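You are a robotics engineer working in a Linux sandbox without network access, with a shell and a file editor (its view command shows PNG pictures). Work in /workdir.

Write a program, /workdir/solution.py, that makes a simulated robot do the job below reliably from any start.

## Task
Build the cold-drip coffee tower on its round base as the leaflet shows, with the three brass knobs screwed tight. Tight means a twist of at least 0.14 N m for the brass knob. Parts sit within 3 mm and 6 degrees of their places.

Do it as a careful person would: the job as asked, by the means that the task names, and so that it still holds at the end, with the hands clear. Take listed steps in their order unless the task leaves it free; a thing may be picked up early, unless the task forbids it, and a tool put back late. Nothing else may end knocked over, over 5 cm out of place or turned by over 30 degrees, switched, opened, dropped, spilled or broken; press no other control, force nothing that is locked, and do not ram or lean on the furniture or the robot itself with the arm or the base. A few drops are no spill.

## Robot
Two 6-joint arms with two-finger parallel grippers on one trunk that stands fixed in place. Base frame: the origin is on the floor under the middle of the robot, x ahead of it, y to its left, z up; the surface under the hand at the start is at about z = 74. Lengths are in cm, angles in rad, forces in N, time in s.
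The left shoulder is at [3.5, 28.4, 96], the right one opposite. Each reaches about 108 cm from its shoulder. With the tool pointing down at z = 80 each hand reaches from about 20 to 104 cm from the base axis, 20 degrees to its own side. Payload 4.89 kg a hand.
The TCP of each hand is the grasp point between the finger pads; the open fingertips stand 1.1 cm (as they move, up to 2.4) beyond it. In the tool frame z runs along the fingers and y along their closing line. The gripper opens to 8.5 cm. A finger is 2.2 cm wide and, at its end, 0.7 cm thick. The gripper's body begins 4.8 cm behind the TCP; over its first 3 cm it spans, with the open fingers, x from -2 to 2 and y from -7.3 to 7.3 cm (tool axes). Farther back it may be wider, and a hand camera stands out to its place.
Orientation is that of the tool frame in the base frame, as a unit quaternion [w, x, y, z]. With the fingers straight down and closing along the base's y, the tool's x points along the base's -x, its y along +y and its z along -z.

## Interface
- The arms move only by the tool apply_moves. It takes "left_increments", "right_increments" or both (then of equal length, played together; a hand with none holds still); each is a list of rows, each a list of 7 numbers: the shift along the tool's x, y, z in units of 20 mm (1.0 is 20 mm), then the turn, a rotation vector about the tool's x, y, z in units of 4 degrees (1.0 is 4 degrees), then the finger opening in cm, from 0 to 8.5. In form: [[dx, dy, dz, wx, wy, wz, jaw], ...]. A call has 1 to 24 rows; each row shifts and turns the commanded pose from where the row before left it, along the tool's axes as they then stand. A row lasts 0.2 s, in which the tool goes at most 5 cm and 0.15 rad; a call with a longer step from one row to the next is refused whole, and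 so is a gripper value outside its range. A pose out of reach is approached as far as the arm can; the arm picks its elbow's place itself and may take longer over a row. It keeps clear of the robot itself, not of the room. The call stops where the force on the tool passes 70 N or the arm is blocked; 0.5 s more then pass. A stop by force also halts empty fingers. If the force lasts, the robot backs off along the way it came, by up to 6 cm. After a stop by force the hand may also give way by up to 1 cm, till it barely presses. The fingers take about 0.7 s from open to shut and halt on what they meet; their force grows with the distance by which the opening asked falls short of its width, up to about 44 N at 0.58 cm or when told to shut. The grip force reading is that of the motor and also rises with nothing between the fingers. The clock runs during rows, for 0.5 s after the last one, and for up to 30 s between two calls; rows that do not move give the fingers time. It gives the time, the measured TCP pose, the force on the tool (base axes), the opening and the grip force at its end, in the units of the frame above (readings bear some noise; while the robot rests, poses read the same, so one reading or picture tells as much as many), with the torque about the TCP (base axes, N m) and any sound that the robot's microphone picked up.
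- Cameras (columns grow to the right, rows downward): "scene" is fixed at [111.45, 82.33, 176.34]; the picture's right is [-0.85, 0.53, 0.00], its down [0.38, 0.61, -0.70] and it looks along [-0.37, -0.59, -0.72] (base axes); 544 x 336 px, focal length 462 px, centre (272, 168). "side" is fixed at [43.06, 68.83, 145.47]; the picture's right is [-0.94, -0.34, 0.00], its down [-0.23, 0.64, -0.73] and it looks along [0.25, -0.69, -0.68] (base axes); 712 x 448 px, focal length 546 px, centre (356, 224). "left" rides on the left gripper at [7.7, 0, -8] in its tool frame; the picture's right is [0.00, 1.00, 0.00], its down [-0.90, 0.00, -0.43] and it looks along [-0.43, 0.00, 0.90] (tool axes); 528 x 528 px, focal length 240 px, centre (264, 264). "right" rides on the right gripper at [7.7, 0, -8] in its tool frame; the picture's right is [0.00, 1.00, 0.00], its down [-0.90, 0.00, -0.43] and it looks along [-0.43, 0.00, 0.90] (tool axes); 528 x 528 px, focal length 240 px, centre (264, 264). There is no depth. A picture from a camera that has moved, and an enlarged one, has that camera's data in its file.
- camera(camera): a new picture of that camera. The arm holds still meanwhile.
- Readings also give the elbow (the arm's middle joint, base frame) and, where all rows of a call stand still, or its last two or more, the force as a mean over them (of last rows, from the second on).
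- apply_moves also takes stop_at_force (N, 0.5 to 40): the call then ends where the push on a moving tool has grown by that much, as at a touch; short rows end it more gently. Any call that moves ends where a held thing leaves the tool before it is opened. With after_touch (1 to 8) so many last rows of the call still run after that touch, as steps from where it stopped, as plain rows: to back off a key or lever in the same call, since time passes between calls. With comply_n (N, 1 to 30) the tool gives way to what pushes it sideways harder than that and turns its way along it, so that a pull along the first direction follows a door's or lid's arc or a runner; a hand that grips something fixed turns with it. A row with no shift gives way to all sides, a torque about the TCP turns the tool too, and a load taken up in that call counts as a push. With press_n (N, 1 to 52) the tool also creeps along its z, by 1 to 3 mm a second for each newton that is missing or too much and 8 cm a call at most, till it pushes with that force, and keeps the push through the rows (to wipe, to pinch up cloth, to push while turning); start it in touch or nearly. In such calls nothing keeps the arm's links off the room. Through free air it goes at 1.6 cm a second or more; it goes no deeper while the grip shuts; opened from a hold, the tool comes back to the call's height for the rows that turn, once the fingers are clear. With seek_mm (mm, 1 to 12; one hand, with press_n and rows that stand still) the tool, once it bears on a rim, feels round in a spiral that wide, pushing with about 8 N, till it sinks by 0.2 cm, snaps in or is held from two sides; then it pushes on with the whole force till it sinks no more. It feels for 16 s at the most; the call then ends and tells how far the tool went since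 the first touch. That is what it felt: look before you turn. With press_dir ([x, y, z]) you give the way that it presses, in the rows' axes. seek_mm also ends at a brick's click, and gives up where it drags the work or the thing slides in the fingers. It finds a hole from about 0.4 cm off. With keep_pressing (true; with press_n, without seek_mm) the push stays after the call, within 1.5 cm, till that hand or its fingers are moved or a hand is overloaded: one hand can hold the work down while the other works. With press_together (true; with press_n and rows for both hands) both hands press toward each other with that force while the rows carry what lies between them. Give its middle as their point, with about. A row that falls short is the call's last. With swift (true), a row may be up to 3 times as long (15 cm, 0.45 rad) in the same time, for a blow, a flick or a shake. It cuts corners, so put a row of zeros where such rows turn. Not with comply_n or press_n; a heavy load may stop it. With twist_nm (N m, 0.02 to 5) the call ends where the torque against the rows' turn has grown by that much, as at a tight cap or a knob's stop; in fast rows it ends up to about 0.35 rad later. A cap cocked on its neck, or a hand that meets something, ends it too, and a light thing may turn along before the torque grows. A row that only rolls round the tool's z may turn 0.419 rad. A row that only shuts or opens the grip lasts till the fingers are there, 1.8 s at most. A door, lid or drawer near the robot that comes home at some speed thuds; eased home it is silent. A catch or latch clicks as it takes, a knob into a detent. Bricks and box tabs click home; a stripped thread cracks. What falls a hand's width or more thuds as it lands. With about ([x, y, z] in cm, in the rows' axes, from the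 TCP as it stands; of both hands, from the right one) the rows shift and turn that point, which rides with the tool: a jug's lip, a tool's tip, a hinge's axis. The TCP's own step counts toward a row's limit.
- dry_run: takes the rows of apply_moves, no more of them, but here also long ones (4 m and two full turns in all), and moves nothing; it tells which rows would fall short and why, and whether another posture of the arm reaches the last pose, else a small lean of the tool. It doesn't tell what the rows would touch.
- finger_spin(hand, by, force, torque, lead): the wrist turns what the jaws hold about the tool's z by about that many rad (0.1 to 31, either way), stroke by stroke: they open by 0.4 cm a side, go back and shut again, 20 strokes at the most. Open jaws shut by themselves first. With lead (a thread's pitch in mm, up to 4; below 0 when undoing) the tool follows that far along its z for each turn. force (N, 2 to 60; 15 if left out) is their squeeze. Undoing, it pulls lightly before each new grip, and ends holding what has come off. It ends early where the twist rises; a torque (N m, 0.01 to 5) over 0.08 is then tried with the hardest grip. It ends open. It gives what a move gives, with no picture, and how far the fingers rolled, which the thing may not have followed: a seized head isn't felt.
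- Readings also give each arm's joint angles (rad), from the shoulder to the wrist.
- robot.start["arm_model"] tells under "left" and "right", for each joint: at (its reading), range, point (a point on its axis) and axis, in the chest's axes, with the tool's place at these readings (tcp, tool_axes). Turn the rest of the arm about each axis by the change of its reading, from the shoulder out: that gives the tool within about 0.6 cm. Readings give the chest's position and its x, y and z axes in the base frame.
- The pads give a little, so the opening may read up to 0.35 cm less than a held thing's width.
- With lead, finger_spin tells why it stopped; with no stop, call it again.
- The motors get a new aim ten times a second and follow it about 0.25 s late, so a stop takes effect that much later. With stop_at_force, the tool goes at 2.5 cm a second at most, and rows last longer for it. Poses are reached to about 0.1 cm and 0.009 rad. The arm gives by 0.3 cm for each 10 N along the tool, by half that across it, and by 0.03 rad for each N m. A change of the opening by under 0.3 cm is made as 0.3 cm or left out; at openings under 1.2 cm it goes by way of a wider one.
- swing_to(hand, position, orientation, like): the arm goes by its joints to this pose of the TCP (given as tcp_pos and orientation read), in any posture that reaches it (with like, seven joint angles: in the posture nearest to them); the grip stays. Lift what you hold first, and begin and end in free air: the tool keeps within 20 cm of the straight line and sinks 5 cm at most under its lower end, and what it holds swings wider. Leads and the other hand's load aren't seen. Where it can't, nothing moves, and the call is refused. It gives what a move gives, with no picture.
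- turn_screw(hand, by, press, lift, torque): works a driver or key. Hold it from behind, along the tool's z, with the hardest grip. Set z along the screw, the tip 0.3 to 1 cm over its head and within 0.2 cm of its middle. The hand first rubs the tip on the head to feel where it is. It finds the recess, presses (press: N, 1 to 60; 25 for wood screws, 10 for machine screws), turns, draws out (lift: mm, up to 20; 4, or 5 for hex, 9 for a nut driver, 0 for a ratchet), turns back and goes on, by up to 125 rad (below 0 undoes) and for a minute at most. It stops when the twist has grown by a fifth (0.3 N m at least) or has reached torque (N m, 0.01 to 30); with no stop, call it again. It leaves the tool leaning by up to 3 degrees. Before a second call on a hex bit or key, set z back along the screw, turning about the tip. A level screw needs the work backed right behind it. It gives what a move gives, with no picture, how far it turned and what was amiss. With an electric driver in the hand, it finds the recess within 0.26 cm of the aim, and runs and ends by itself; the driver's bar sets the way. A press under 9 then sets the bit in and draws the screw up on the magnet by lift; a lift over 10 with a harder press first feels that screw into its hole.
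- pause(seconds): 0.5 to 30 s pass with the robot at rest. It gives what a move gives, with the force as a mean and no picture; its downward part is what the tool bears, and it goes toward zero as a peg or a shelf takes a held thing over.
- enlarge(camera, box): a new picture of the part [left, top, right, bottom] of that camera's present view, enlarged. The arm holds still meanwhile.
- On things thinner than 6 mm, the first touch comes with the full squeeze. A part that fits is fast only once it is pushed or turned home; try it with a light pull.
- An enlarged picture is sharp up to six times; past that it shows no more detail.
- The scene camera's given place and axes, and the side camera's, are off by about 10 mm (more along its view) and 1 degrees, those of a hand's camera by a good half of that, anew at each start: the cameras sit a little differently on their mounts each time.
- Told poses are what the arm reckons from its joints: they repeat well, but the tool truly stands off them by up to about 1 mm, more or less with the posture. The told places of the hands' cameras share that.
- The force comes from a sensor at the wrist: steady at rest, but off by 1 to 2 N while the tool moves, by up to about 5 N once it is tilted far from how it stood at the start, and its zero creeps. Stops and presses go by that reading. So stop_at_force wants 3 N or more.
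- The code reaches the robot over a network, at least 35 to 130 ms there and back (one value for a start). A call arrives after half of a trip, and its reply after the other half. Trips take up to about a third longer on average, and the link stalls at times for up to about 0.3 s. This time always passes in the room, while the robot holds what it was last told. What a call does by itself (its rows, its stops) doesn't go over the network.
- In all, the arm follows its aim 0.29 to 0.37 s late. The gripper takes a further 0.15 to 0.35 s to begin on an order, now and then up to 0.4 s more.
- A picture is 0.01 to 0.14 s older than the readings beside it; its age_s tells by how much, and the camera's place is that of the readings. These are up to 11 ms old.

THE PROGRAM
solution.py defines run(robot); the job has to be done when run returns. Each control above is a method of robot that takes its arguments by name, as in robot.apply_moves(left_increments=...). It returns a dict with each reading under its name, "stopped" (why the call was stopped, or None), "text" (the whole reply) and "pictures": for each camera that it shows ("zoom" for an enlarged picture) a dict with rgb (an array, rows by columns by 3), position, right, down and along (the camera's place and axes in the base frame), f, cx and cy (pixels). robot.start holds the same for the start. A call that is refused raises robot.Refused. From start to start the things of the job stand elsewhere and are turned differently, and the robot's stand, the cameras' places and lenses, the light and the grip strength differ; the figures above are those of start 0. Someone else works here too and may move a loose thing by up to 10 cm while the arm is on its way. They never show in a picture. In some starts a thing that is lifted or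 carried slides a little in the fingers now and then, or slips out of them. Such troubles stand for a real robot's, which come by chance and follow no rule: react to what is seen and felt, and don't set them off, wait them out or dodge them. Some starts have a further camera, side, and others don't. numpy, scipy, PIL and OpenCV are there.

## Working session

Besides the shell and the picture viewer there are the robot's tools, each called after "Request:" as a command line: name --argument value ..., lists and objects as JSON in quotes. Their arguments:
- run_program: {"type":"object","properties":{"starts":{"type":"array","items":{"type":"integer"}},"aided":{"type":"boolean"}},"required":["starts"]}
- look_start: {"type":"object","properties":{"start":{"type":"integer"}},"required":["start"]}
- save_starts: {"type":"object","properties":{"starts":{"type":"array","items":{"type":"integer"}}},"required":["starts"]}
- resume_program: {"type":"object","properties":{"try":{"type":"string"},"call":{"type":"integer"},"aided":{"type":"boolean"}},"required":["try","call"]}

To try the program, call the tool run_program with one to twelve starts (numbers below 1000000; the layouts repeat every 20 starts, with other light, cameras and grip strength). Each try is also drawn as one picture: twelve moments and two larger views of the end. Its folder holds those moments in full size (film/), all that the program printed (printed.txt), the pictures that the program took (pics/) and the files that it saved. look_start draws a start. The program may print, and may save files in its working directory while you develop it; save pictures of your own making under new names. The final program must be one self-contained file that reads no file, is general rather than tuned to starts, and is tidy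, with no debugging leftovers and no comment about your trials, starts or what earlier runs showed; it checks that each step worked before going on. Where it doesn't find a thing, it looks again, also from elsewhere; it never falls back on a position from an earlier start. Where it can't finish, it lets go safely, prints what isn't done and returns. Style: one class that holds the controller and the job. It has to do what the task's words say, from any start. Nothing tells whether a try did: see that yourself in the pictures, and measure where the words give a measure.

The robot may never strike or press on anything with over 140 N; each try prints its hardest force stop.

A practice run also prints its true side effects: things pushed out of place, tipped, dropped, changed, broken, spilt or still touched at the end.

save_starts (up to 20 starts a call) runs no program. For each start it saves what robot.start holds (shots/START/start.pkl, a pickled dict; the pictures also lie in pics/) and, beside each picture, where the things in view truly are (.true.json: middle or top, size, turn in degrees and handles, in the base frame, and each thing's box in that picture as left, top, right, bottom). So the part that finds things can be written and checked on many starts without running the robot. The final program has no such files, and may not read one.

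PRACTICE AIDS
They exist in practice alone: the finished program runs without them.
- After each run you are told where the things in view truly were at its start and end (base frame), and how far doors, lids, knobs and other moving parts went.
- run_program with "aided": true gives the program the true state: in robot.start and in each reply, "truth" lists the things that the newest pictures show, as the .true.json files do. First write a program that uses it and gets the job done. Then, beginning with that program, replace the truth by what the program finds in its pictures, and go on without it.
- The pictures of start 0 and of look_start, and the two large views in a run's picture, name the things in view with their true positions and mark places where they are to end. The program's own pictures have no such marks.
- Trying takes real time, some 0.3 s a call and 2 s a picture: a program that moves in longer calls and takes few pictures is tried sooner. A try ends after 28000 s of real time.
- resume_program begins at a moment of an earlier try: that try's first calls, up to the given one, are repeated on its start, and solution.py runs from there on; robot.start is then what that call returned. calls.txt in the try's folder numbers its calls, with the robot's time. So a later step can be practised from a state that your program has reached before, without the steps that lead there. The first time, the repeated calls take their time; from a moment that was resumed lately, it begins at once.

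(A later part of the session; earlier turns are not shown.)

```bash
            if part.name != "valve stem":
                part.pose = upright(part.pose[:3, 3], yaw_of(part.pose))
            self.tower[step.number] = part
        elif part.trust > SURE:
            self.loose.append(part)

    def inspect(self):
        """Checks each part that stands free on the highest floor of the tower."""
        floor = max(number for number, part in self.tower.items() if part.form.sockets)
        for step in STEPS[floor + 1:]:
            if step.number in self.tower and step.name != "knob":
                for hand in HANDS:
                    self.watch(hand, self.tower[floor].pose[2, 3] + 10)
                part = self.tower.pop(step.number)
                if named(self.built(), step.support):
                    self.check("right", part, step, 0.4)
                else:
                    self.loose.append(part)

    # ------------------------------------------------------------ planning

    def plan(self, part, goals, rise, things, grip_sets, margin=0.25):
        """Chooses a hand, a grip and one of goals for a part, which comes from rise above that; None if none will do."""
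        goals, width, best = np.array(goals), HOLDS[part.name].width, Record(grade=-np.inf)
        for grips, hand in product(grip_sets, HANDS):
            if best.grade > 15.7 - grips.costs.min():
                break
            watcher = arm_balls(OTHER[hand], self.watch_pose(OTHER[hand], goals[0, 2, 3]), WIDE_OPEN)
            around, tools = (without(things, part), watcher), part.pose @ grips.grips
            picks = grades(hand, tools, hover_height(part), (width, grips.opening), *around, margin) - 2 * grips.costs
            for failed in self.failed_grips:
                picks -= 8 * (norm(norm(tools - failed)[:, :3]) < 1.5)
            good = 0
            for index in np.argsort(-picks)[:min(np.isfinite(picks).sum(), 40)]:
                ends = goals @ grips.grips[index]
                places = grades(hand, ends, rise, (width, width + 1.0), *around, 0.15)
                places += 2.5 * np.abs(ends[:, :3, int(part.name != "knob")] @ radial(WATCH_YAW[OTHER[hand]]))
                grade = (picks[index] + places.max()) / 2
                if grade > best.grade:
                    best = Record(grade=grade, hand=hand, part=part, start=part.pose, grip=grips.grips[index],
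                                  opening=grips.opening, goal=goals[places.argmax()])
                good += np.isfinite(grade)
                if good == (6 if symmetry(part.form) else 1):
                    break
        return best if np.isfinite(best.grade) else None

    def plan_step(self, part, step, margin=0.25):
        """The plan for a part as that of a step, with things as they will stand by then."""
        tower, tops = built_up(self.tower, step), top_grips(part.name)
        things = [*tower.values(), *named(self.loose, *(later.name for later in STEPS[step.number:])), *self.rack]
        goals = ways_round(part.form, seat_on(tower, step))
        if has_fallen(part):
            choices = [slant_grips(part.name)] * (in_rack(part.name) + (part.name == "long post"))
        else:
            choices = (tops[:1], tops[1:2]) if part.name == "knob" else (tops,)
        for grip_sets in choices:
            plan = self.plan(part, goals, carry_height(step), things, grip_sets, margin)
            if plan:
                return plan
            if has_fallen(part) and part.name in EITHER_WAY_UP:
                part.pose = part.pose @ pose_of(part.form.height * Z, DOWN)
        return None

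    def free_spots(self, part):
        """Places on the bare table, well away from everything, where a part could be put; the best first."""
        grid, radius = self.whole_table(), max(part.form.radius, has_fallen(part) * part.form.height / 2)
        score = 1 - 30 * ring_mean(self.clutter, 0, radius + 1.5) - 2 * ring_mean(self.clutter, 0, 14)
        score -= 0.006 * norm((grid - middle_of(part))[..., :2]) + (np.abs(grid[..., 1] - self.middle) > 56)
        for thing in self.things():
            apart = norm((grid - middle_of(thing))[..., :2]) - spread_of(thing) - radius
            score -= (apart < 2.5) + 0.02 * np.maximum(8 - apart, 0)
        return [place + TABLE * Z for place in peaks(score, grid, 16, 6.0)]

    def goals_for(self, part):
        """Sets of poses in which to put a part on the table: upright and at hand for its step, if a grip allows
        that; or leaning so that it drops upright; or lying with its top toward the robot; or as it is."""
        form, step, spots = part.form, last_step_for(part.name), self.free_spots(part)
        if not in_rack(part.name):
            handy = (spot for spot in spots if self.plan_step(part_at(part.name, upright(spot)), step, margin=1.0))
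            while few := list(islice(handy, 3)):
                yield [upright(spot, yaw) for spot, yaw in product(few, socket_angles(18))]
        if spots and lean_of(part.pose) > 2.2 and not in_rack(part.name):
            yield lying_poses(form, spots[:8], 1.3, socket_angles(12))
        if spots and has_fallen(part):
            yield lying_poses(form, spots[:8], np.pi / 2, np.linspace(1.3, 2 * np.pi - 1.3, 9))
            yield lying_poses(form, spots[:8], np.pi / 2 * round(lean_of(part.pose) / (np.pi / 2) + 0.3), socket_angles(12))

    def relocate(self, part):
        """Moves a loose part to a free place, and rights it as far as it can; tells whether it found a way."""
        for goals in () if self.on_stud(part) else self.goals_for(part):
            plan = self.plan(part, goals, 3.0, self.things(), top_grips(part.name) + slant_grips(part.name))
            if plan:
                self.watch(OTHER[plan.hand], TABLE)
                self.pick(plan)
                self.lift(plan.hand)
                self.set_down(plan.hand, plan.goal)
                return True
        return False

    def make_room(self):
        """Moves aside each part that lies on the tower, or that the tower would put out of reach, before its turn."""
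        for part in sorted(self.loose, key=lambda part: -part.pose[2, 3]):
            near = norm((part.pose - self.tower[0].pose)[:2, 3]) < part.form.radius + 22
            if part.name != self.steps_left()[0].name and (
                    self.over_tower(middle_of(part))
                    or near and not in_rack(part.name) and not self.plan_step(part, last_step_for(part.name), 0.7)):
                self.relocate(part)

    # ------------------------------------------------------------ handling

    def on_stud(self, part):
        """Whether a part is a knob that has taken a thread, so that it must not be pulled."""
        tips = [carry(post.pose, (post.form.height - 0.6) * Z) for post in named(self.built(), "short post")]
        return part.name == "knob" and any(norm(part.pose[:3, 3] - tip) < 0.7 for tip in tips)

    def pick(self, plan):
        """Takes hold of a loose part."""
        hand, part = plan.hand, plan.part
        self.jaw[hand] = plan.opening
        self.travel(hand, drawn_back(part.pose @ plan.grip, hover_height(part)))
        there = self.refit(hand, part)
        if there:
            self.move(hand, drawn_back(part.pose @ plan.grip, hover_height(part)))
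        self.loose = without(self.loose, part)
        if not there:
            raise RuntimeError(f"the {part.name} is not where it was")
        if self.feel(hand, part.pose @ plan.grip, 0.5, 6.0) and self.refit(hand, part):
            self.feel(hand, part.pose @ plan.grip, 0.3, 6.0)
        if norm((part.pose @ plan.grip - self.tool(hand))[:3, 3]) < 0.25 and part.trust > SURE:
            part.in_tool, part.origin = inverse(plan.grip), part.pose
            self.set_jaw(hand, 0.0)
            if abs(self.gap(hand) - HOLDS[part.name].width) < 0.4:
                self.held[hand] = part
                return
        self.failed_grips.append(part.pose @ plan.grip)
        raise RuntimeError(f"the fingers did not get hold of the {part.name}")

    def lift(self, hand):
        """Lifts the held part clear of the table, the rack or the tower."""
        part = self.held[hand]
        part.pose, step = self.tool(hand) @ part.in_tool, last_step_for(part.name)
        if self.over_tower(middle_of(part)) and not has_fallen(part):
            seat = seat_on(built_up(self.tower, step), step)
            self.rise(hand, np.clip(carry_height(step) + (seat - part.pose)[2, 3], 0.5, carry_height(step)))
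        else:
            self.rise(hand, 4.0)

    def let_go(self, hand, part):
        self.held[hand] = None
        self.set_jaw(hand, HOLDS[part.name].width + 1.0)
        self.rise(hand, hover_height(part))

    def set_down(self, hand, goal):
        """Puts the held part on the table or in the rack, and sees how it ends up."""
        part = self.held[hand]
        racked = in_rack(part.name) and lean_of(goal) < 0.1
        self.travel(hand, shifted(goal @ inverse(part.in_tool), 3.5 * Z))
        for offset in AROUND[1:]:
            self.steer(hand, shifted(goal, offset + 3.0 * Z))
            self.feel_down(hand, 3.8, 0.2, 4.0)
            if not racked or (self.tool(hand) @ part.in_tool - goal)[2, 3] < 0.6:
                break
        part.pose, self.wary = goal, False
        self.loose.append(part)
        self.let_go(hand, part)
        if racked and self.refit(hand, part):
            return
        self.rise(hand, 10.0)
        self.loose = without(self.loose, part)
        part = self.look_near(part.name, np.append(middle_of(part)[:2], body_of(part)[:, 2].min()))
        if part.trust < CERTAIN:
            raise RuntimeError(f"the {part.name} did not stay where it was put")
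        self.loose.append(part)

    def over(self, hand, step, height):
        """The pose upright over its seat, or over the top of its guide, that is nearest to the held part's."""
        part, goal = self.held[hand], shifted(seat_on(self.tower, step), height * Z)
        for guide in named(self.built(), step.guide) if height > step.catches[0] else ():
            goal[:2, 3] = carry(guide.pose, guide.form.height * Z)[:2]
        off = yaw_of(inverse(goal) @ self.tool(hand) @ part.in_tool)
        return goal @ upright(0 * Z, off - wrap(off, 2 * np.pi / symmetry(part.form)) if symmetry(part.form) else off)

    def over_seat(self, hand, step):
        return (self.tool(hand) @ self.held[hand].in_tool - seat_on(self.tower, step))[2, 3]

    def align(self, hand, step, height, widely):
        """Brings the held part upright over its seat, by sight."""
        for _ in range(4):
            self.measure(hand, step, widely)
            goal = self.over(hand, step, height)
            error, widely = inverse(self.held[hand].pose) @ goal, False
            if norm(error[:3, 3]) < 0.4 and norm(turn_vector(error)) < 0.02:
                return
            self.move(hand, goal @ inverse(self.held[hand].in_tool))

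    def enter(self, hand, step, level):
        """Eases the held part past a level at which it can catch; if it does, tries round about."""
        for count, offset in enumerate(AROUND):
            if count == 0 or count % 7 == 1:
                self.align(hand, step, level + 0.7, widely=count > 0 or level == step.catches[0])
            self.steer(hand, shifted(self.over(hand, step, level + 0.3), offset))
            if self.feel_down(hand, 0.9, 0.06, 5.0):
                return
            if step.name == "knob" and self.over_seat(hand, step) > step.home:
                self.measure(hand, step, widely=True)
            if self.over_seat(hand, step) < step.home:
                return
            self.rise(hand, 0.5)
        raise RuntimeError(f"the {step.name} would not enter its seat")

    def insert(self, hand, step, goal):
        """Brings the held part over its seat, lowers it in, and pushes it home if it sticks."""
        self.lift(hand)
        self.travel(hand, shifted(goal @ inverse(self.held[hand].in_tool), carry_height(step) * Z))
        for level in step.catches:
            if self.over_seat(hand, step) > level + 0.9 and level != step.catches[0]:
                self.feel_down(hand, self.over_seat(hand, step) - level - 0.7, 0.3, 5.0)
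            self.enter(hand, step, level)
        if self.over_seat(hand, step) > step.home - 0.1:
            self.feel_down(hand, self.over_seat(hand, step) + 0.4, 0.15, 5.0)
        for force, height in ((12.0, step.home - 0.1), (25.0, step.home)):
            if self.over_seat(hand, step) > height:
                self.press(hand, force)
        if self.over_seat(hand, step) > step.home:
            self.measure(hand, step, widely=True)
        if self.over_seat(hand, step) > step.home:
            raise RuntimeError(f"the {step.name} would not go home")

''')
s=s.replace('''twist_nm=0.1):
                break
''','''twist_nm=0.1):
                break
            if self.gap(hand) < HOLDS["knob"].width - 0.12:
                raise RuntimeError("the knob came off its stud")
''')
s=cut(s,'    def do(self','def run(robot)','''    def see_posts(self, plan, step):
        """Looks at the posts that are to carry a shelf, from where the hand will hold it."""
        self.jaw[plan.hand], posts = WIDE_OPEN, named(self.built(), step.support)
        self.travel(plan.hand, shifted(plan.goal @ plan.grip, carry_height(step) * Z))
        view = self.look_at(plan.hand, posts, 0.8)
        for post in posts:
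            pose, trust = fit([view], post.form, post.pose, STANDING, (0.3, 0.2, 0.15, 0.1),
                              screens=without(self.built(), post))
            post.pose = pose if trust > SURE else post.pose

    def build_in(self, plan, step):
        """Takes a step's part to its place in the tower, and checks that it sits there."""
        hand, part = plan.hand, plan.part
        self.watch(OTHER[hand], plan.goal[2, 3])
        if part.form.sockets:
            self.see_posts(plan, step)
        self.pick(plan)
        try:
            if not self.on_stud(part):
                self.insert(hand, step, plan.goal)
        except RuntimeError:
            if not self.held[hand]:
                raise
            self.wary = True
            self.lift(hand)
            self.find_tower()
            self.watch(OTHER[hand], plan.goal[2, 3])
            self.insert(hand, step, shifted(plan.goal, (seat_on(self.tower, step) - plan.goal)[:3, 3]))
        part.pose = self.over(hand, step, 0.0)
        if step.name == "knob":
            self.screw(hand, step, plan.grip)
        self.let_go(hand, part)
        self.check(hand, part, step, 0.3)
        if step.number not in self.tower:
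            raise RuntimeError(f"the {part.name} does not sit in its place")
        self.wary = False

    def advance(self, step):
        """Builds a step's part in; if no hand can, moves it, or what is next to it, to a better place."""
        parts = named(self.loose, step.name)
        if not parts:
            raise RuntimeError(f"the {step.name} was not found")
        astray = [part for part in parts if has_fallen(part) or self.over_tower(middle_of(part))]
        for group in (astray, without(parts, *astray)):
            plans = [plan for part in group if (plan := self.plan_step(part, step))]
            if plans:
                return self.build_in(max(plans, key=lambda plan: plan.grade), step)
            if any(self.relocate(part) for part in group):
                return None
        others = sorted(without(self.loose, *parts), key=lambda other: cdist(body_of(other), body_of(parts[0])).min())
        if not any(self.relocate(other) for other in others[:2]):
            raise RuntimeError(f"neither hand can take the {step.name} to its place")

    # ------------------------------------------------------------ the whole

    def free_hands(self):
        """Puts what a hand holds back where it came from, and lifts the hands clear."""
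        for hand, part in self.held.items():
            if part:
                self.wary = True
                self.lift(hand)
                self.set_down(hand, part.origin)
            elif self.jaw[hand] < WIDE_OPEN:
                if self.jaw[hand] < self.gap(hand) - 0.1 or self.gap(hand) < 1:
                    self.set_jaw(hand, max(self.gap(hand) + 1.0, 3.0))
                self.rise(hand, 5.0)

    def take_stock(self):
        """Frees the hands, looks the tower over, and finds what has gone astray."""
        self.free_hands()
        self.find_tower()
        self.inspect()
        self.find_parts(None, self.search)
        self.make_room()

    def build(self):
        views, attempts, troubled = self.find_base(), [0] * len(STEPS), False
        while self.steps_left():
            step = self.steps_left()[0]
            attempts[step.number] += 1
            if attempts[step.number] > ATTEMPTS:
                raise RuntimeError(f"the {step.name} could not be built in")
            try:
                if troubled:
                    self.take_stock()
                elif not self.loose:
                    self.find_parts(views, self.identify)
                    self.make_room()
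                troubled = False
                self.advance(self.steps_left()[0])
            except RuntimeError as trouble:
                troubled = True
                print(f"Looking again: {trouble}.")

    def run(self):
        for stage in (self.build, self.free_hands, self.rest):
            try:
                stage()
            except (RuntimeError, self.robot.Refused) as trouble:
                print(f"Stopped: {trouble}.")
        names = [step.name for step in self.steps_left()]
        print(f"Not built in: {', '.join(names)}." if names else "The tower is built and its knobs are tight.")


''')
open(p,'w').write(s)
E
./build.sh; grep -a -h "^identify" runs/01[578]*/log.txt | grep -a -o "MISSING.*" | cut -c1-80 | sort | uniq -c
```

```text
built
      1 MISSING ['basket'] [('basket', array([ 57., -35.]), np.float64(0.13)), ('basket'
      1 MISSING ['carafe', 'flask'] [('carafe', array([ 70., -17.]), np.float64(0.27)), 
      1 MISSING ['carafe', 'flask'] [('carafe', array([ 70., -17.]), np.float64(0.28)), 
      1 MISSING ['carafe', 'flask'] [('flask', array([ 62., -30.]), np.float64(0.28)), (
      1 MISSING ['carafe'] [('carafe', array([ 85., -12.]), np.float64(0.25)), ('carafe'
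      1 MISSING ['carafe'] [('carafe', array([84.,  6.]), np.float64(0.17))]
      1 MISSING ['carafe'] [('carafe', array([84.,  6.]), np.float64(0.18)), ('carafe', 
      1 MISSING ['carafe'] [('carafe', array([84., -1.]), np.float64(0.25)), ('carafe', 
      1 MISSING ['carafe'] [('carafe', array([84., -1.]), np.float64(0.26)), ('carafe', 
      1 MISSING ['coaster', 'knob', 'flask'] [('coaster', array([ 81., -45.]), np.float6
      1 MISSING ['coaster', 'knob', 'flask'] [('flask', array([ 61., -38.]), np.float64(
      1 MISSING ['coaster', 'knob'] [('coaster', array([ 59., -32.]), np.float64(0.07)),
      1 MISSING ['coaster', 'knob'] [('coaster', array([79., 59.]), np.float64(0.16)), (
      1 MISSING ['coaster'] [('coaster', array([ 82., -29.]), np.float64(0.15)), ('coast
      1 MISSING ['coaster'] [('coaster', array([ 83., -15.]), np.float64(0.1)), ('coaste
      1 MISSING ['coaster'] [('coaster', array([ 89., -74.]), np.float64(0.18)), ('coast
      1 MISSING ['flask'] [('flask', array([ 65., -12.]), np.float64(0.02))]
      1 MISSING ['flask'] [('flask', array([ 73., -19.]), np.float64(0.06))]
      1 MISSING ['flask'] [('flask', array([ 75., -22.]), np.float64(0.03))]
      1 MISSING ['flask'] [('flask', array([ 84., -31.]), np.float64(0.25)), ('flask', a
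      1 MISSING ['flask'] [('flask', array([ 84., -31.]), np.float64(0.26)), ('flask', a
      1 MISSING ['flask'] [('flask', array([ 88., -39.]), np.float64(0.21))]
      1 MISSING ['flask'] [('flask', array([82., 11.]), np.float64(0.04)), ('flask', arr
      1 MISSING ['knob', 'flask'] [('knob', array([76., 12.]), np.float64(0.28)), ('flas
      1 MISSING ['knob'] [('knob', array([ 92., -10.]), np.float64(0.21)), ('knob', arra
      1 MISSING ['knob'] [('knob', array([ 93., -10.]), np.float64(0.1)), ('knob', array
      1 MISSING ['knob'] [('knob', array([ 93., -10.]), np.float64(0.17)), ('knob', arra
      1 MISSING ['knob'] [('knob', array([ 93., -10.]), np.float64(0.23)), ('knob', arra
      1 MISSING ['knob'] [('knob', array([100.,   3.]), np.float64(0.07)), ('knob', arra
      1 MISSING ['knob'] [('knob', array([100.,   3.]), np.float64(0.09)), ('knob', arra
      1 MISSING ['knob'] [('knob', array([101., -17.]), np.float64(0.08)), ('knob', arra
      1 MISSING ['knob'] [('knob', array([101., -17.]), np.float64(0.09)), ('knob', arra
      2 MISSING ['knob'] [('knob', array([101., -17.]), np.float64(0.11)), ('knob', arra
      1 MISSING ['knob'] [('knob', array([105., -12.]), np.float64(0.05)), ('knob', arra
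      1 MISSING ['knob'] [('knob', array([105., -12.]), np.float64(0.06)), ('knob', arra
      1 MISSING ['knob'] [('knob', array([105., -54.]), np.float64(0.07)), ('knob', arra
      1 MISSING ['knob'] [('knob', array([106., -20.]), np.float64(0.07)), ('knob', arra
      1 MISSING ['knob'] [('knob', array([107., -20.]), np.float64(0.06)), ('knob', arra
      1 MISSING ['knob'] [('knob', array([107., -20.]), np.float64(0.08)), ('knob', arra
      1 MISSING ['knob'] [('knob', array([73., 38.]), np.float64(0.17)), ('knob', array(
      2 MISSING ['knob'] [('knob', array([74., 38.]), np.float64(0.14)), ('knob', array(
      1 MISSING ['knob'] [('knob', array([74., 38.]), np.float64(0.16)), ('knob', array(
      1 MISSING ['knob'] [('knob', array([74., 38.]), np.float64(0.17)), ('knob', array(
      2 MISSING ['knob'] [('knob', array([74., 38.]), np.float64(0.19)), ('knob', array(
      1 MISSING ['knob'] [('knob', array([74., 42.]), np.float64(0.07)), ('knob', array(
      1 MISSING ['knob'] [('knob', array([74., 61.]), np.float64(0.06)), ('knob', array(
      1 MISSING ['knob'] [('knob', array([75., 37.]), np.float64(0.15))]
      1 MISSING ['knob'] [('knob', array([75., 37.]), np.float64(0.19))]
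      1 MISSING ['knob'] [('knob', array([75., 37.]), np.float64(0.2)), ('knob', array([
      1 MISSING ['knob'] [('knob', array([75., 38.]), np.float64(0.16)), ('knob', array(
      1 MISSING ['knob'] [('knob', array([75., 38.]), np.float64(0.17))]
      1 MISSING ['knob'] [('knob', array([75., 38.]), np.float64(0.19))]
      1 MISSING ['knob'] [('knob', array([75., 39.]), np.float64(0.09)), ('knob', array(
      1 MISSING ['knob'] [('knob', array([75., 39.]), np.float64(0.13)), ('knob', array(
      1 MISSING ['knob'] [('knob', array([76., 59.]), np.float64(0.06)), ('knob', array(
      1 MISSING ['knob'] [('knob', array([76., 59.]), np.float64(0.07)), ('knob', array(
      2 MISSING ['knob'] [('knob', array([76., 60.]), np.float64(0.06)), ('knob', array(
      1 MISSING ['knob'] [('knob', array([76., 60.]), np.float64(0.07)), ('knob', array(
      1 MISSING ['knob'] [('knob', array([76., 61.]), np.float64(0.06)), ('knob', array(
      1 MISSING ['knob'] [('knob', array([85., -5.]), np.float64(0.12)), ('knob', array(
      1 MISSING ['knob'] [('knob', array([86., -5.]), np.float64(0.1)), ('knob', array([
      1 MISSING ['knob'] [('knob', array([87., -3.]), np.float64(0.22)), ('knob', array(
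      1 MISSING ['knob'] [('knob', array([87., 19.]), np.float64(0.09)), ('knob', array(
      1 MISSING ['knob'] [('knob', array([88.,  6.]), np.float64(0.15)), ('knob', array(
      1 MISSING ['knob'] [('knob', array([89., 22.]), np.float64(0.16)), ('knob', array(
      1 MISSING ['knob'] [('knob', array([91., -3.]), np.float64(0.04)), ('knob', array(
      2 MISSING ['knob'] [('knob', array([91., -4.]), np.float64(0.05)), ('knob', array(
      2 MISSING ['knob'] [('knob', array([97., -6.]), np.float64(0.04)), ('knob', array(
      1 MISSING ['short post'] []
     28 MISSING [] []
```

```bash
cd /workdir && ls && wc -l src/*.py dev.py off.py res.py && cat build.sh && cat src/10_head.py src/20_shapes.py
```

```text
__pycache__
build.sh
dev.py
dv.py
e1.py
e2.py
e3.py
e4.py
e5.py
j1.py
j2.py
lg.py
lib0.py
meas.py
mk.sh
mont.py
off.py
pics
prof.py
refine.py
res.py
runs
s1.py
s2.py
shots
sm.sh
solution.py
src
src_ctx4
start0
t1.py
t2.py
t3.py
t_all.py
t_ba.py
t_cal.py
t_det.py
t_m2.py
t_ortho.py
t_v.py
tools_m.py
v
    90 src/10_head.py
   141 src/20_shapes.py
   433 src/30_vision.py
   127 src/35_strays.py
   281 src/40_hand.py
   772 src/50_builder.py
   123 dev.py
    16 off.py
     6 res.py
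  1989 total
#!/bin/bash
cd /workdir; cat src/[0-9]*.py "$@" > solution.py; python3 -m py_compile solution.py && echo built
"""Builds the cold-drip coffee tower in the order of its leaflet.

Lengths are in cm and angles in rad. A pose is a 4 x 4 matrix. A part's own frame has its
origin in the middle of its underside and its z along its axis.
"""
from functools import cache
from itertools import chain, islice, product, zip_longest
from types import SimpleNamespace as Record

import cv2
import numpy as np
from scipy.spatial.distance import cdist
from scipy.spatial.transform import Rotation

X, Y, Z = np.eye(3)
HANDS = ("left", "right")
OTHER = {"left": "right", "right": "left"}


def without(things, *parts):
    return [thing for thing in things if not any(thing is part for part in parts)]


# ---------------------------------------------------------------- poses

def turn(vector):
    return Rotation.from_rotvec(vector).as_matrix()


def turn_vector(matrix):
    return Rotation.from_matrix(matrix[:3, :3]).as_rotvec()


def pose_of(place=(0, 0, 0), axes=np.eye(3)):
    pose = np.eye(4)
    pose[:3, :3], pose[:3, 3] = axes, place
    return pose


def upright(place, yaw=0.0):
    return pose_of(place, turn(Z * yaw))


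def shifted(pose, shift):
    return pose_of(pose[:3, 3] + shift, pose[:3, :3])


def inverse(pose):
    return pose_of(-pose[:3, 3] @ pose[:3, :3], pose[:3, :3].T)


def carry(pose, points):
    return np.asarray(points, float) @ pose[:3, :3].T + pose[:3, 3]


def norm(vectors):
    return np.linalg.norm(vectors, axis=-1)


def unit(vectors):
    return vectors / np.maximum(norm(vectors), 1e-9)[..., None]


def wrap(angle, period=2 * np.pi):
    return (angle + period / 2) % period - period / 2


def bearing(vector):
    return np.arctan2(vector[1], vector[0])


def radial(angles):
    angles = np.asarray(angles, float)
    return np.stack([np.cos(angles), np.sin(angles), 0 * angles], -1)


def yaw_of(pose):
    return bearing(pose[:3, 0])


def lean_of(pose):
    return np.arccos(np.clip(pose[2, 2], -1, 1))


def through(points, places, weights=None):
    """The upright pose that takes points as near as can be to places."""
    points, places = np.asarray(points, float), np.asarray(places, float)
    start, end = np.average(points, 0, weights), np.average(places, 0, weights)
    spokes = ((places - end) @ (1, 1j, 0)) * ((points - start) @ (1, -1j, 0))
    return upright(end, np.angle(np.average(spokes, 0, weights))) @ pose_of(-start)

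# ---------------------------------------------------------------- the parts

SOCKET_RADIUS = 6.2     # of the circle on which the square sockets lie
SOCKET_HALF = 0.64
EDGE_STEP = 0.2         # between the points that sample an edge


def circle_edge(radius, z):
    angles = np.linspace(0, 2 * np.pi, int(np.clip(2 * np.pi * radius / EDGE_STEP, 16, 120)), False)
    return np.hstack([radius * radial(angles) + z * Z, radial(angles + np.pi / 2)])


def straight_edge(start, end):
    count = int(np.clip(norm(end - start) / EDGE_STEP, 3, 30))
    points = start + np.linspace(0, 1, count + 2)[1:-1, None] * (end - start)
    return np.hstack([points, np.tile(unit(end - start), (count, 1))])


def square_corners(half, middle, yaw=0.0):
    return middle + half * np.sqrt(2) * radial(yaw + np.pi / 4 + np.arange(4) * np.pi / 2)


def square_edge(half, middle, yaw=0.0):
    corners = square_corners(half, middle, yaw)
    return np.vstack([straight_edge(corners[i - 1], corners[i]) for i in range(4)])


def socket_angles(count):
    return np.arange(count) * 2 * np.pi / count


def shape(rounds=(), squares=(), bores=(), cones=(), sockets=0, dome=0.0, glass=False, tint=(0, 0, 0)):
    """A part made of round and square pieces and bores, each (radius or half width, from z, to z).

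    A cone also has its radius at the top. tint is how the part differs from the table in brightness,
    redness and yellowness. The result has the part's edges, and points all over it as its body.
    """
    flanks = [(*piece, piece[0]) for piece in rounds] + list(cones)
    height = max(piece[2] for piece in (*flanks, *squares))
    circles = {circle for low, bottom, top, high in flanks for circle in ((low, bottom), (high, top))}
    edges = [circle_edge(*circle) for circle in sorted(circles)] + [circle_edge(r, top) for r, _, top in bores]
    for half, bottom, top in squares:
        edges += [square_edge(half, bottom * Z), square_edge(half, top * Z)]
        edges += [straight_edge(c + bottom * Z, c + top * Z) for c in square_corners(half, 0 * Z)]
    edges += [square_edge(SOCKET_HALF, SOCKET_RADIUS * radial(a) + height * Z, a) for a in socket_angles(sockets)]
    radius = max([piece[0] for piece in rounds] + [piece[0] * np.sqrt(2) for piece in squares])
    edges = np.vstack(edges)
    rings = [r * radial(socket_angles(12)) + z * Z for r, bottom, top in rounds for z in np.arange(bottom, top, 1.5)]
    body = np.vstack([edges[::4, :3], *rings, np.linspace(0, height + dome, 12)[:, None] * Z])
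    return Record(rounds=rounds, squares=squares, bores=bores, flanks=flanks, sockets=sockets, dome=dome,
                  glass=glass, edges=edges, body=body, height=height + dome, radius=radius, tint=np.array(tint))


WOOD, GLASS, BRASS = (-0.6, 0.45, 0.05), (-0.05, -0.17, -0.2), (-0.3, 0.06, 0.55)
SHAPES = {
    "base": shape([(8.8, 0, 2.4)], bores=[(2.97, 2.0, 2.4)], sockets=3, tint=WOOD),
    "coaster": shape([(2.91, 0, 1.2)], tint=(0.0, 0.1, 0.08)),
    "carafe": shape([(2.89, 0, 7.3)], bores=[(2.58, 0.4, 7.3)], glass=True, tint=GLASS),
    "funnel": shape([(2.5, 0, 0.8), (2.86, 0.8, 1.85)], tint=(-0.8, -0.25, -0.5)),
    "long post": shape(squares=[(0.6, 0, 1.1), (0.97, 1.1, 13.62), (0.6, 13.62, 14.6)], tint=WOOD),
    "middle shelf": shape([(7.97, 0, 1.38)], bores=[(2.37, 0, 1.38)], sockets=6, tint=WOOD),
    "brew cylinder": shape([(2.29, 0, 8.5), (2.9, 3.55, 4.1)], bores=[(1.99, 0.4, 8.5)], glass=True, tint=GLASS),
    "basket": shape([(1.9, 0.2, 5.6), (2.5, 5.6, 6.7)], bores=[(1.85, 5.4, 6.7)], tint=(0.2, -0.28, -0.55)),
    "shower disk": shape([(1.74, 0, 0.75), (2.5, 0.75, 1.58)], tint=(0.5, -0.2, -0.38)),
    "short post": shape([(0.3, 11.6, 13.05)], [(0.6, 0, 1.1), (0.97, 1.1, 10.6), (0.6, 10.6, 11.55)], tint=WOOD),
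    "top shelf": shape([(7.97, 0, 1.38)], bores=[(2.37, 0, 1.38)], sockets=3, tint=WOOD),
    "knob": shape([(1.03, 0, 1.28)], dome=1.03, tint=BRASS),
    "flask": shape([(2.29, 0, 2.15), (2.89, 2.15, 10.0)], bores=[(2.57, 2.4, 10.0), (0.44, 0.4, 3.97)],
                   cones=[(0.89, 0.4, 3.92, 0.89)], glass=True, tint=GLASS),
    "valve stem": shape([(0.39, 0.6, 10.8), (0.59, 10.8, 12.7)], cones=[(0.1, 0, 0.6, 0.39), (0.59, 12.7, 13.2, 0.42)],
                        tint=BRASS),
    "flask lid": shape([(2.49, 0, 0.8), (2.87, 0.8, 1.85)], bores=[(0.69, 0, 1.85)], tint=WOOD),
    "rack": shape(squares=[(6.3, 0, 3.0)]),
}
RACK = [(name, (u, v, 1.9)) for name, v in (("long post", -3), ("short post", 3)) for u in (-6, 0, 6)]
RACK.append(("valve stem", (10.2, 0, 0.7)))
EITHER_WAY_UP = ("coaster", "long post", "middle shelf", "top shelf")


def part_at(name, pose, trust=1.0):
    return Record(name=name, form=SHAPES[name], pose=pose, trust=trust)


def middle_of(part):
    return carry(part.pose, part.form.height / 2 * Z)


def body_of(part):
    return carry(part.pose, part.form.body)


def spread_of(part):
    """How far a part extends from its middle, seen from above."""
    return norm((body_of(part) - middle_of(part))[:, :2]).max()


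def resting(form, axes, place):
    """The pose in which a part with these axes has its middle over a place and its lowest point level with it."""
    return pose_of(place - np.append(form.height / 2 * axes[:2, 2], (form.body @ axes[2]).min()), axes)


def depth_in(form, points):
    """How deep points, in the part's frame, lie inside it; negative outside."""
    z, round_r, square_r = points[..., 2], norm(points[..., :2]), np.abs(points[..., :2]).max(-1)
    depth = np.full(z.shape, -np.inf)
    for pieces, r in ((form.rounds, round_r), (form.squares, square_r)):
        for size, bottom, top in pieces:
            depth = np.maximum(depth, np.minimum(size - r, np.minimum(z - bottom, top - z)))
    if form.dome:
        depth = np.maximum(depth, form.dome - norm(points - (form.height - form.dome) * Z))
    for size, bottom, _ in form.bores:
        depth = np.minimum(depth, np.maximum(round_r - size, bottom - z if bottom else -np.inf))
    return depth


def outline(form, eye):
    """The edges (points and directions) that an eye sees of a part, all in the part's frame."""
    edges = [form.edges]
    for low, bottom, top, high in form.flanks:
        if norm(eye[:2]) > 1.1 * low:
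            for side in radial(bearing(eye) + np.array([-1, 1]) * np.arccos(low / norm(eye[:2]))):
                edges.append(straight_edge(low * side + bottom * Z, high * side + top * Z))
    if form.dome:
        middle = (form.height - form.dome) * Z
        sight = unit(eye - middle)
        across = unit(np.cross(Z, sight))
        axes = np.array([across, np.cross(sight, across), sight])
        arc = circle_edge(form.dome, 0)
        arc = arc[arc[:, 1] > 0]
        edges.append(np.hstack([arc[:, :3] @ axes + middle, arc[:, 3:] @ axes]))
    edges = np.vstack(edges)
    if not form.glass:
        edges = edges[depth_in(form, sight_lines(edges[:, :3], eye)).max(1) < 0.01]
    return edges[:, :3], edges[:, 3:]


def sight_lines(points, eye):
    distances = np.concatenate([np.geomspace(0.06, 3, 16), np.arange(3.8, 24, 0.8)])
    return points[:, None] + np.minimum(distances, norm(eye - points)[:, None])[..., None] * unit(eye - points)[:, None]
```

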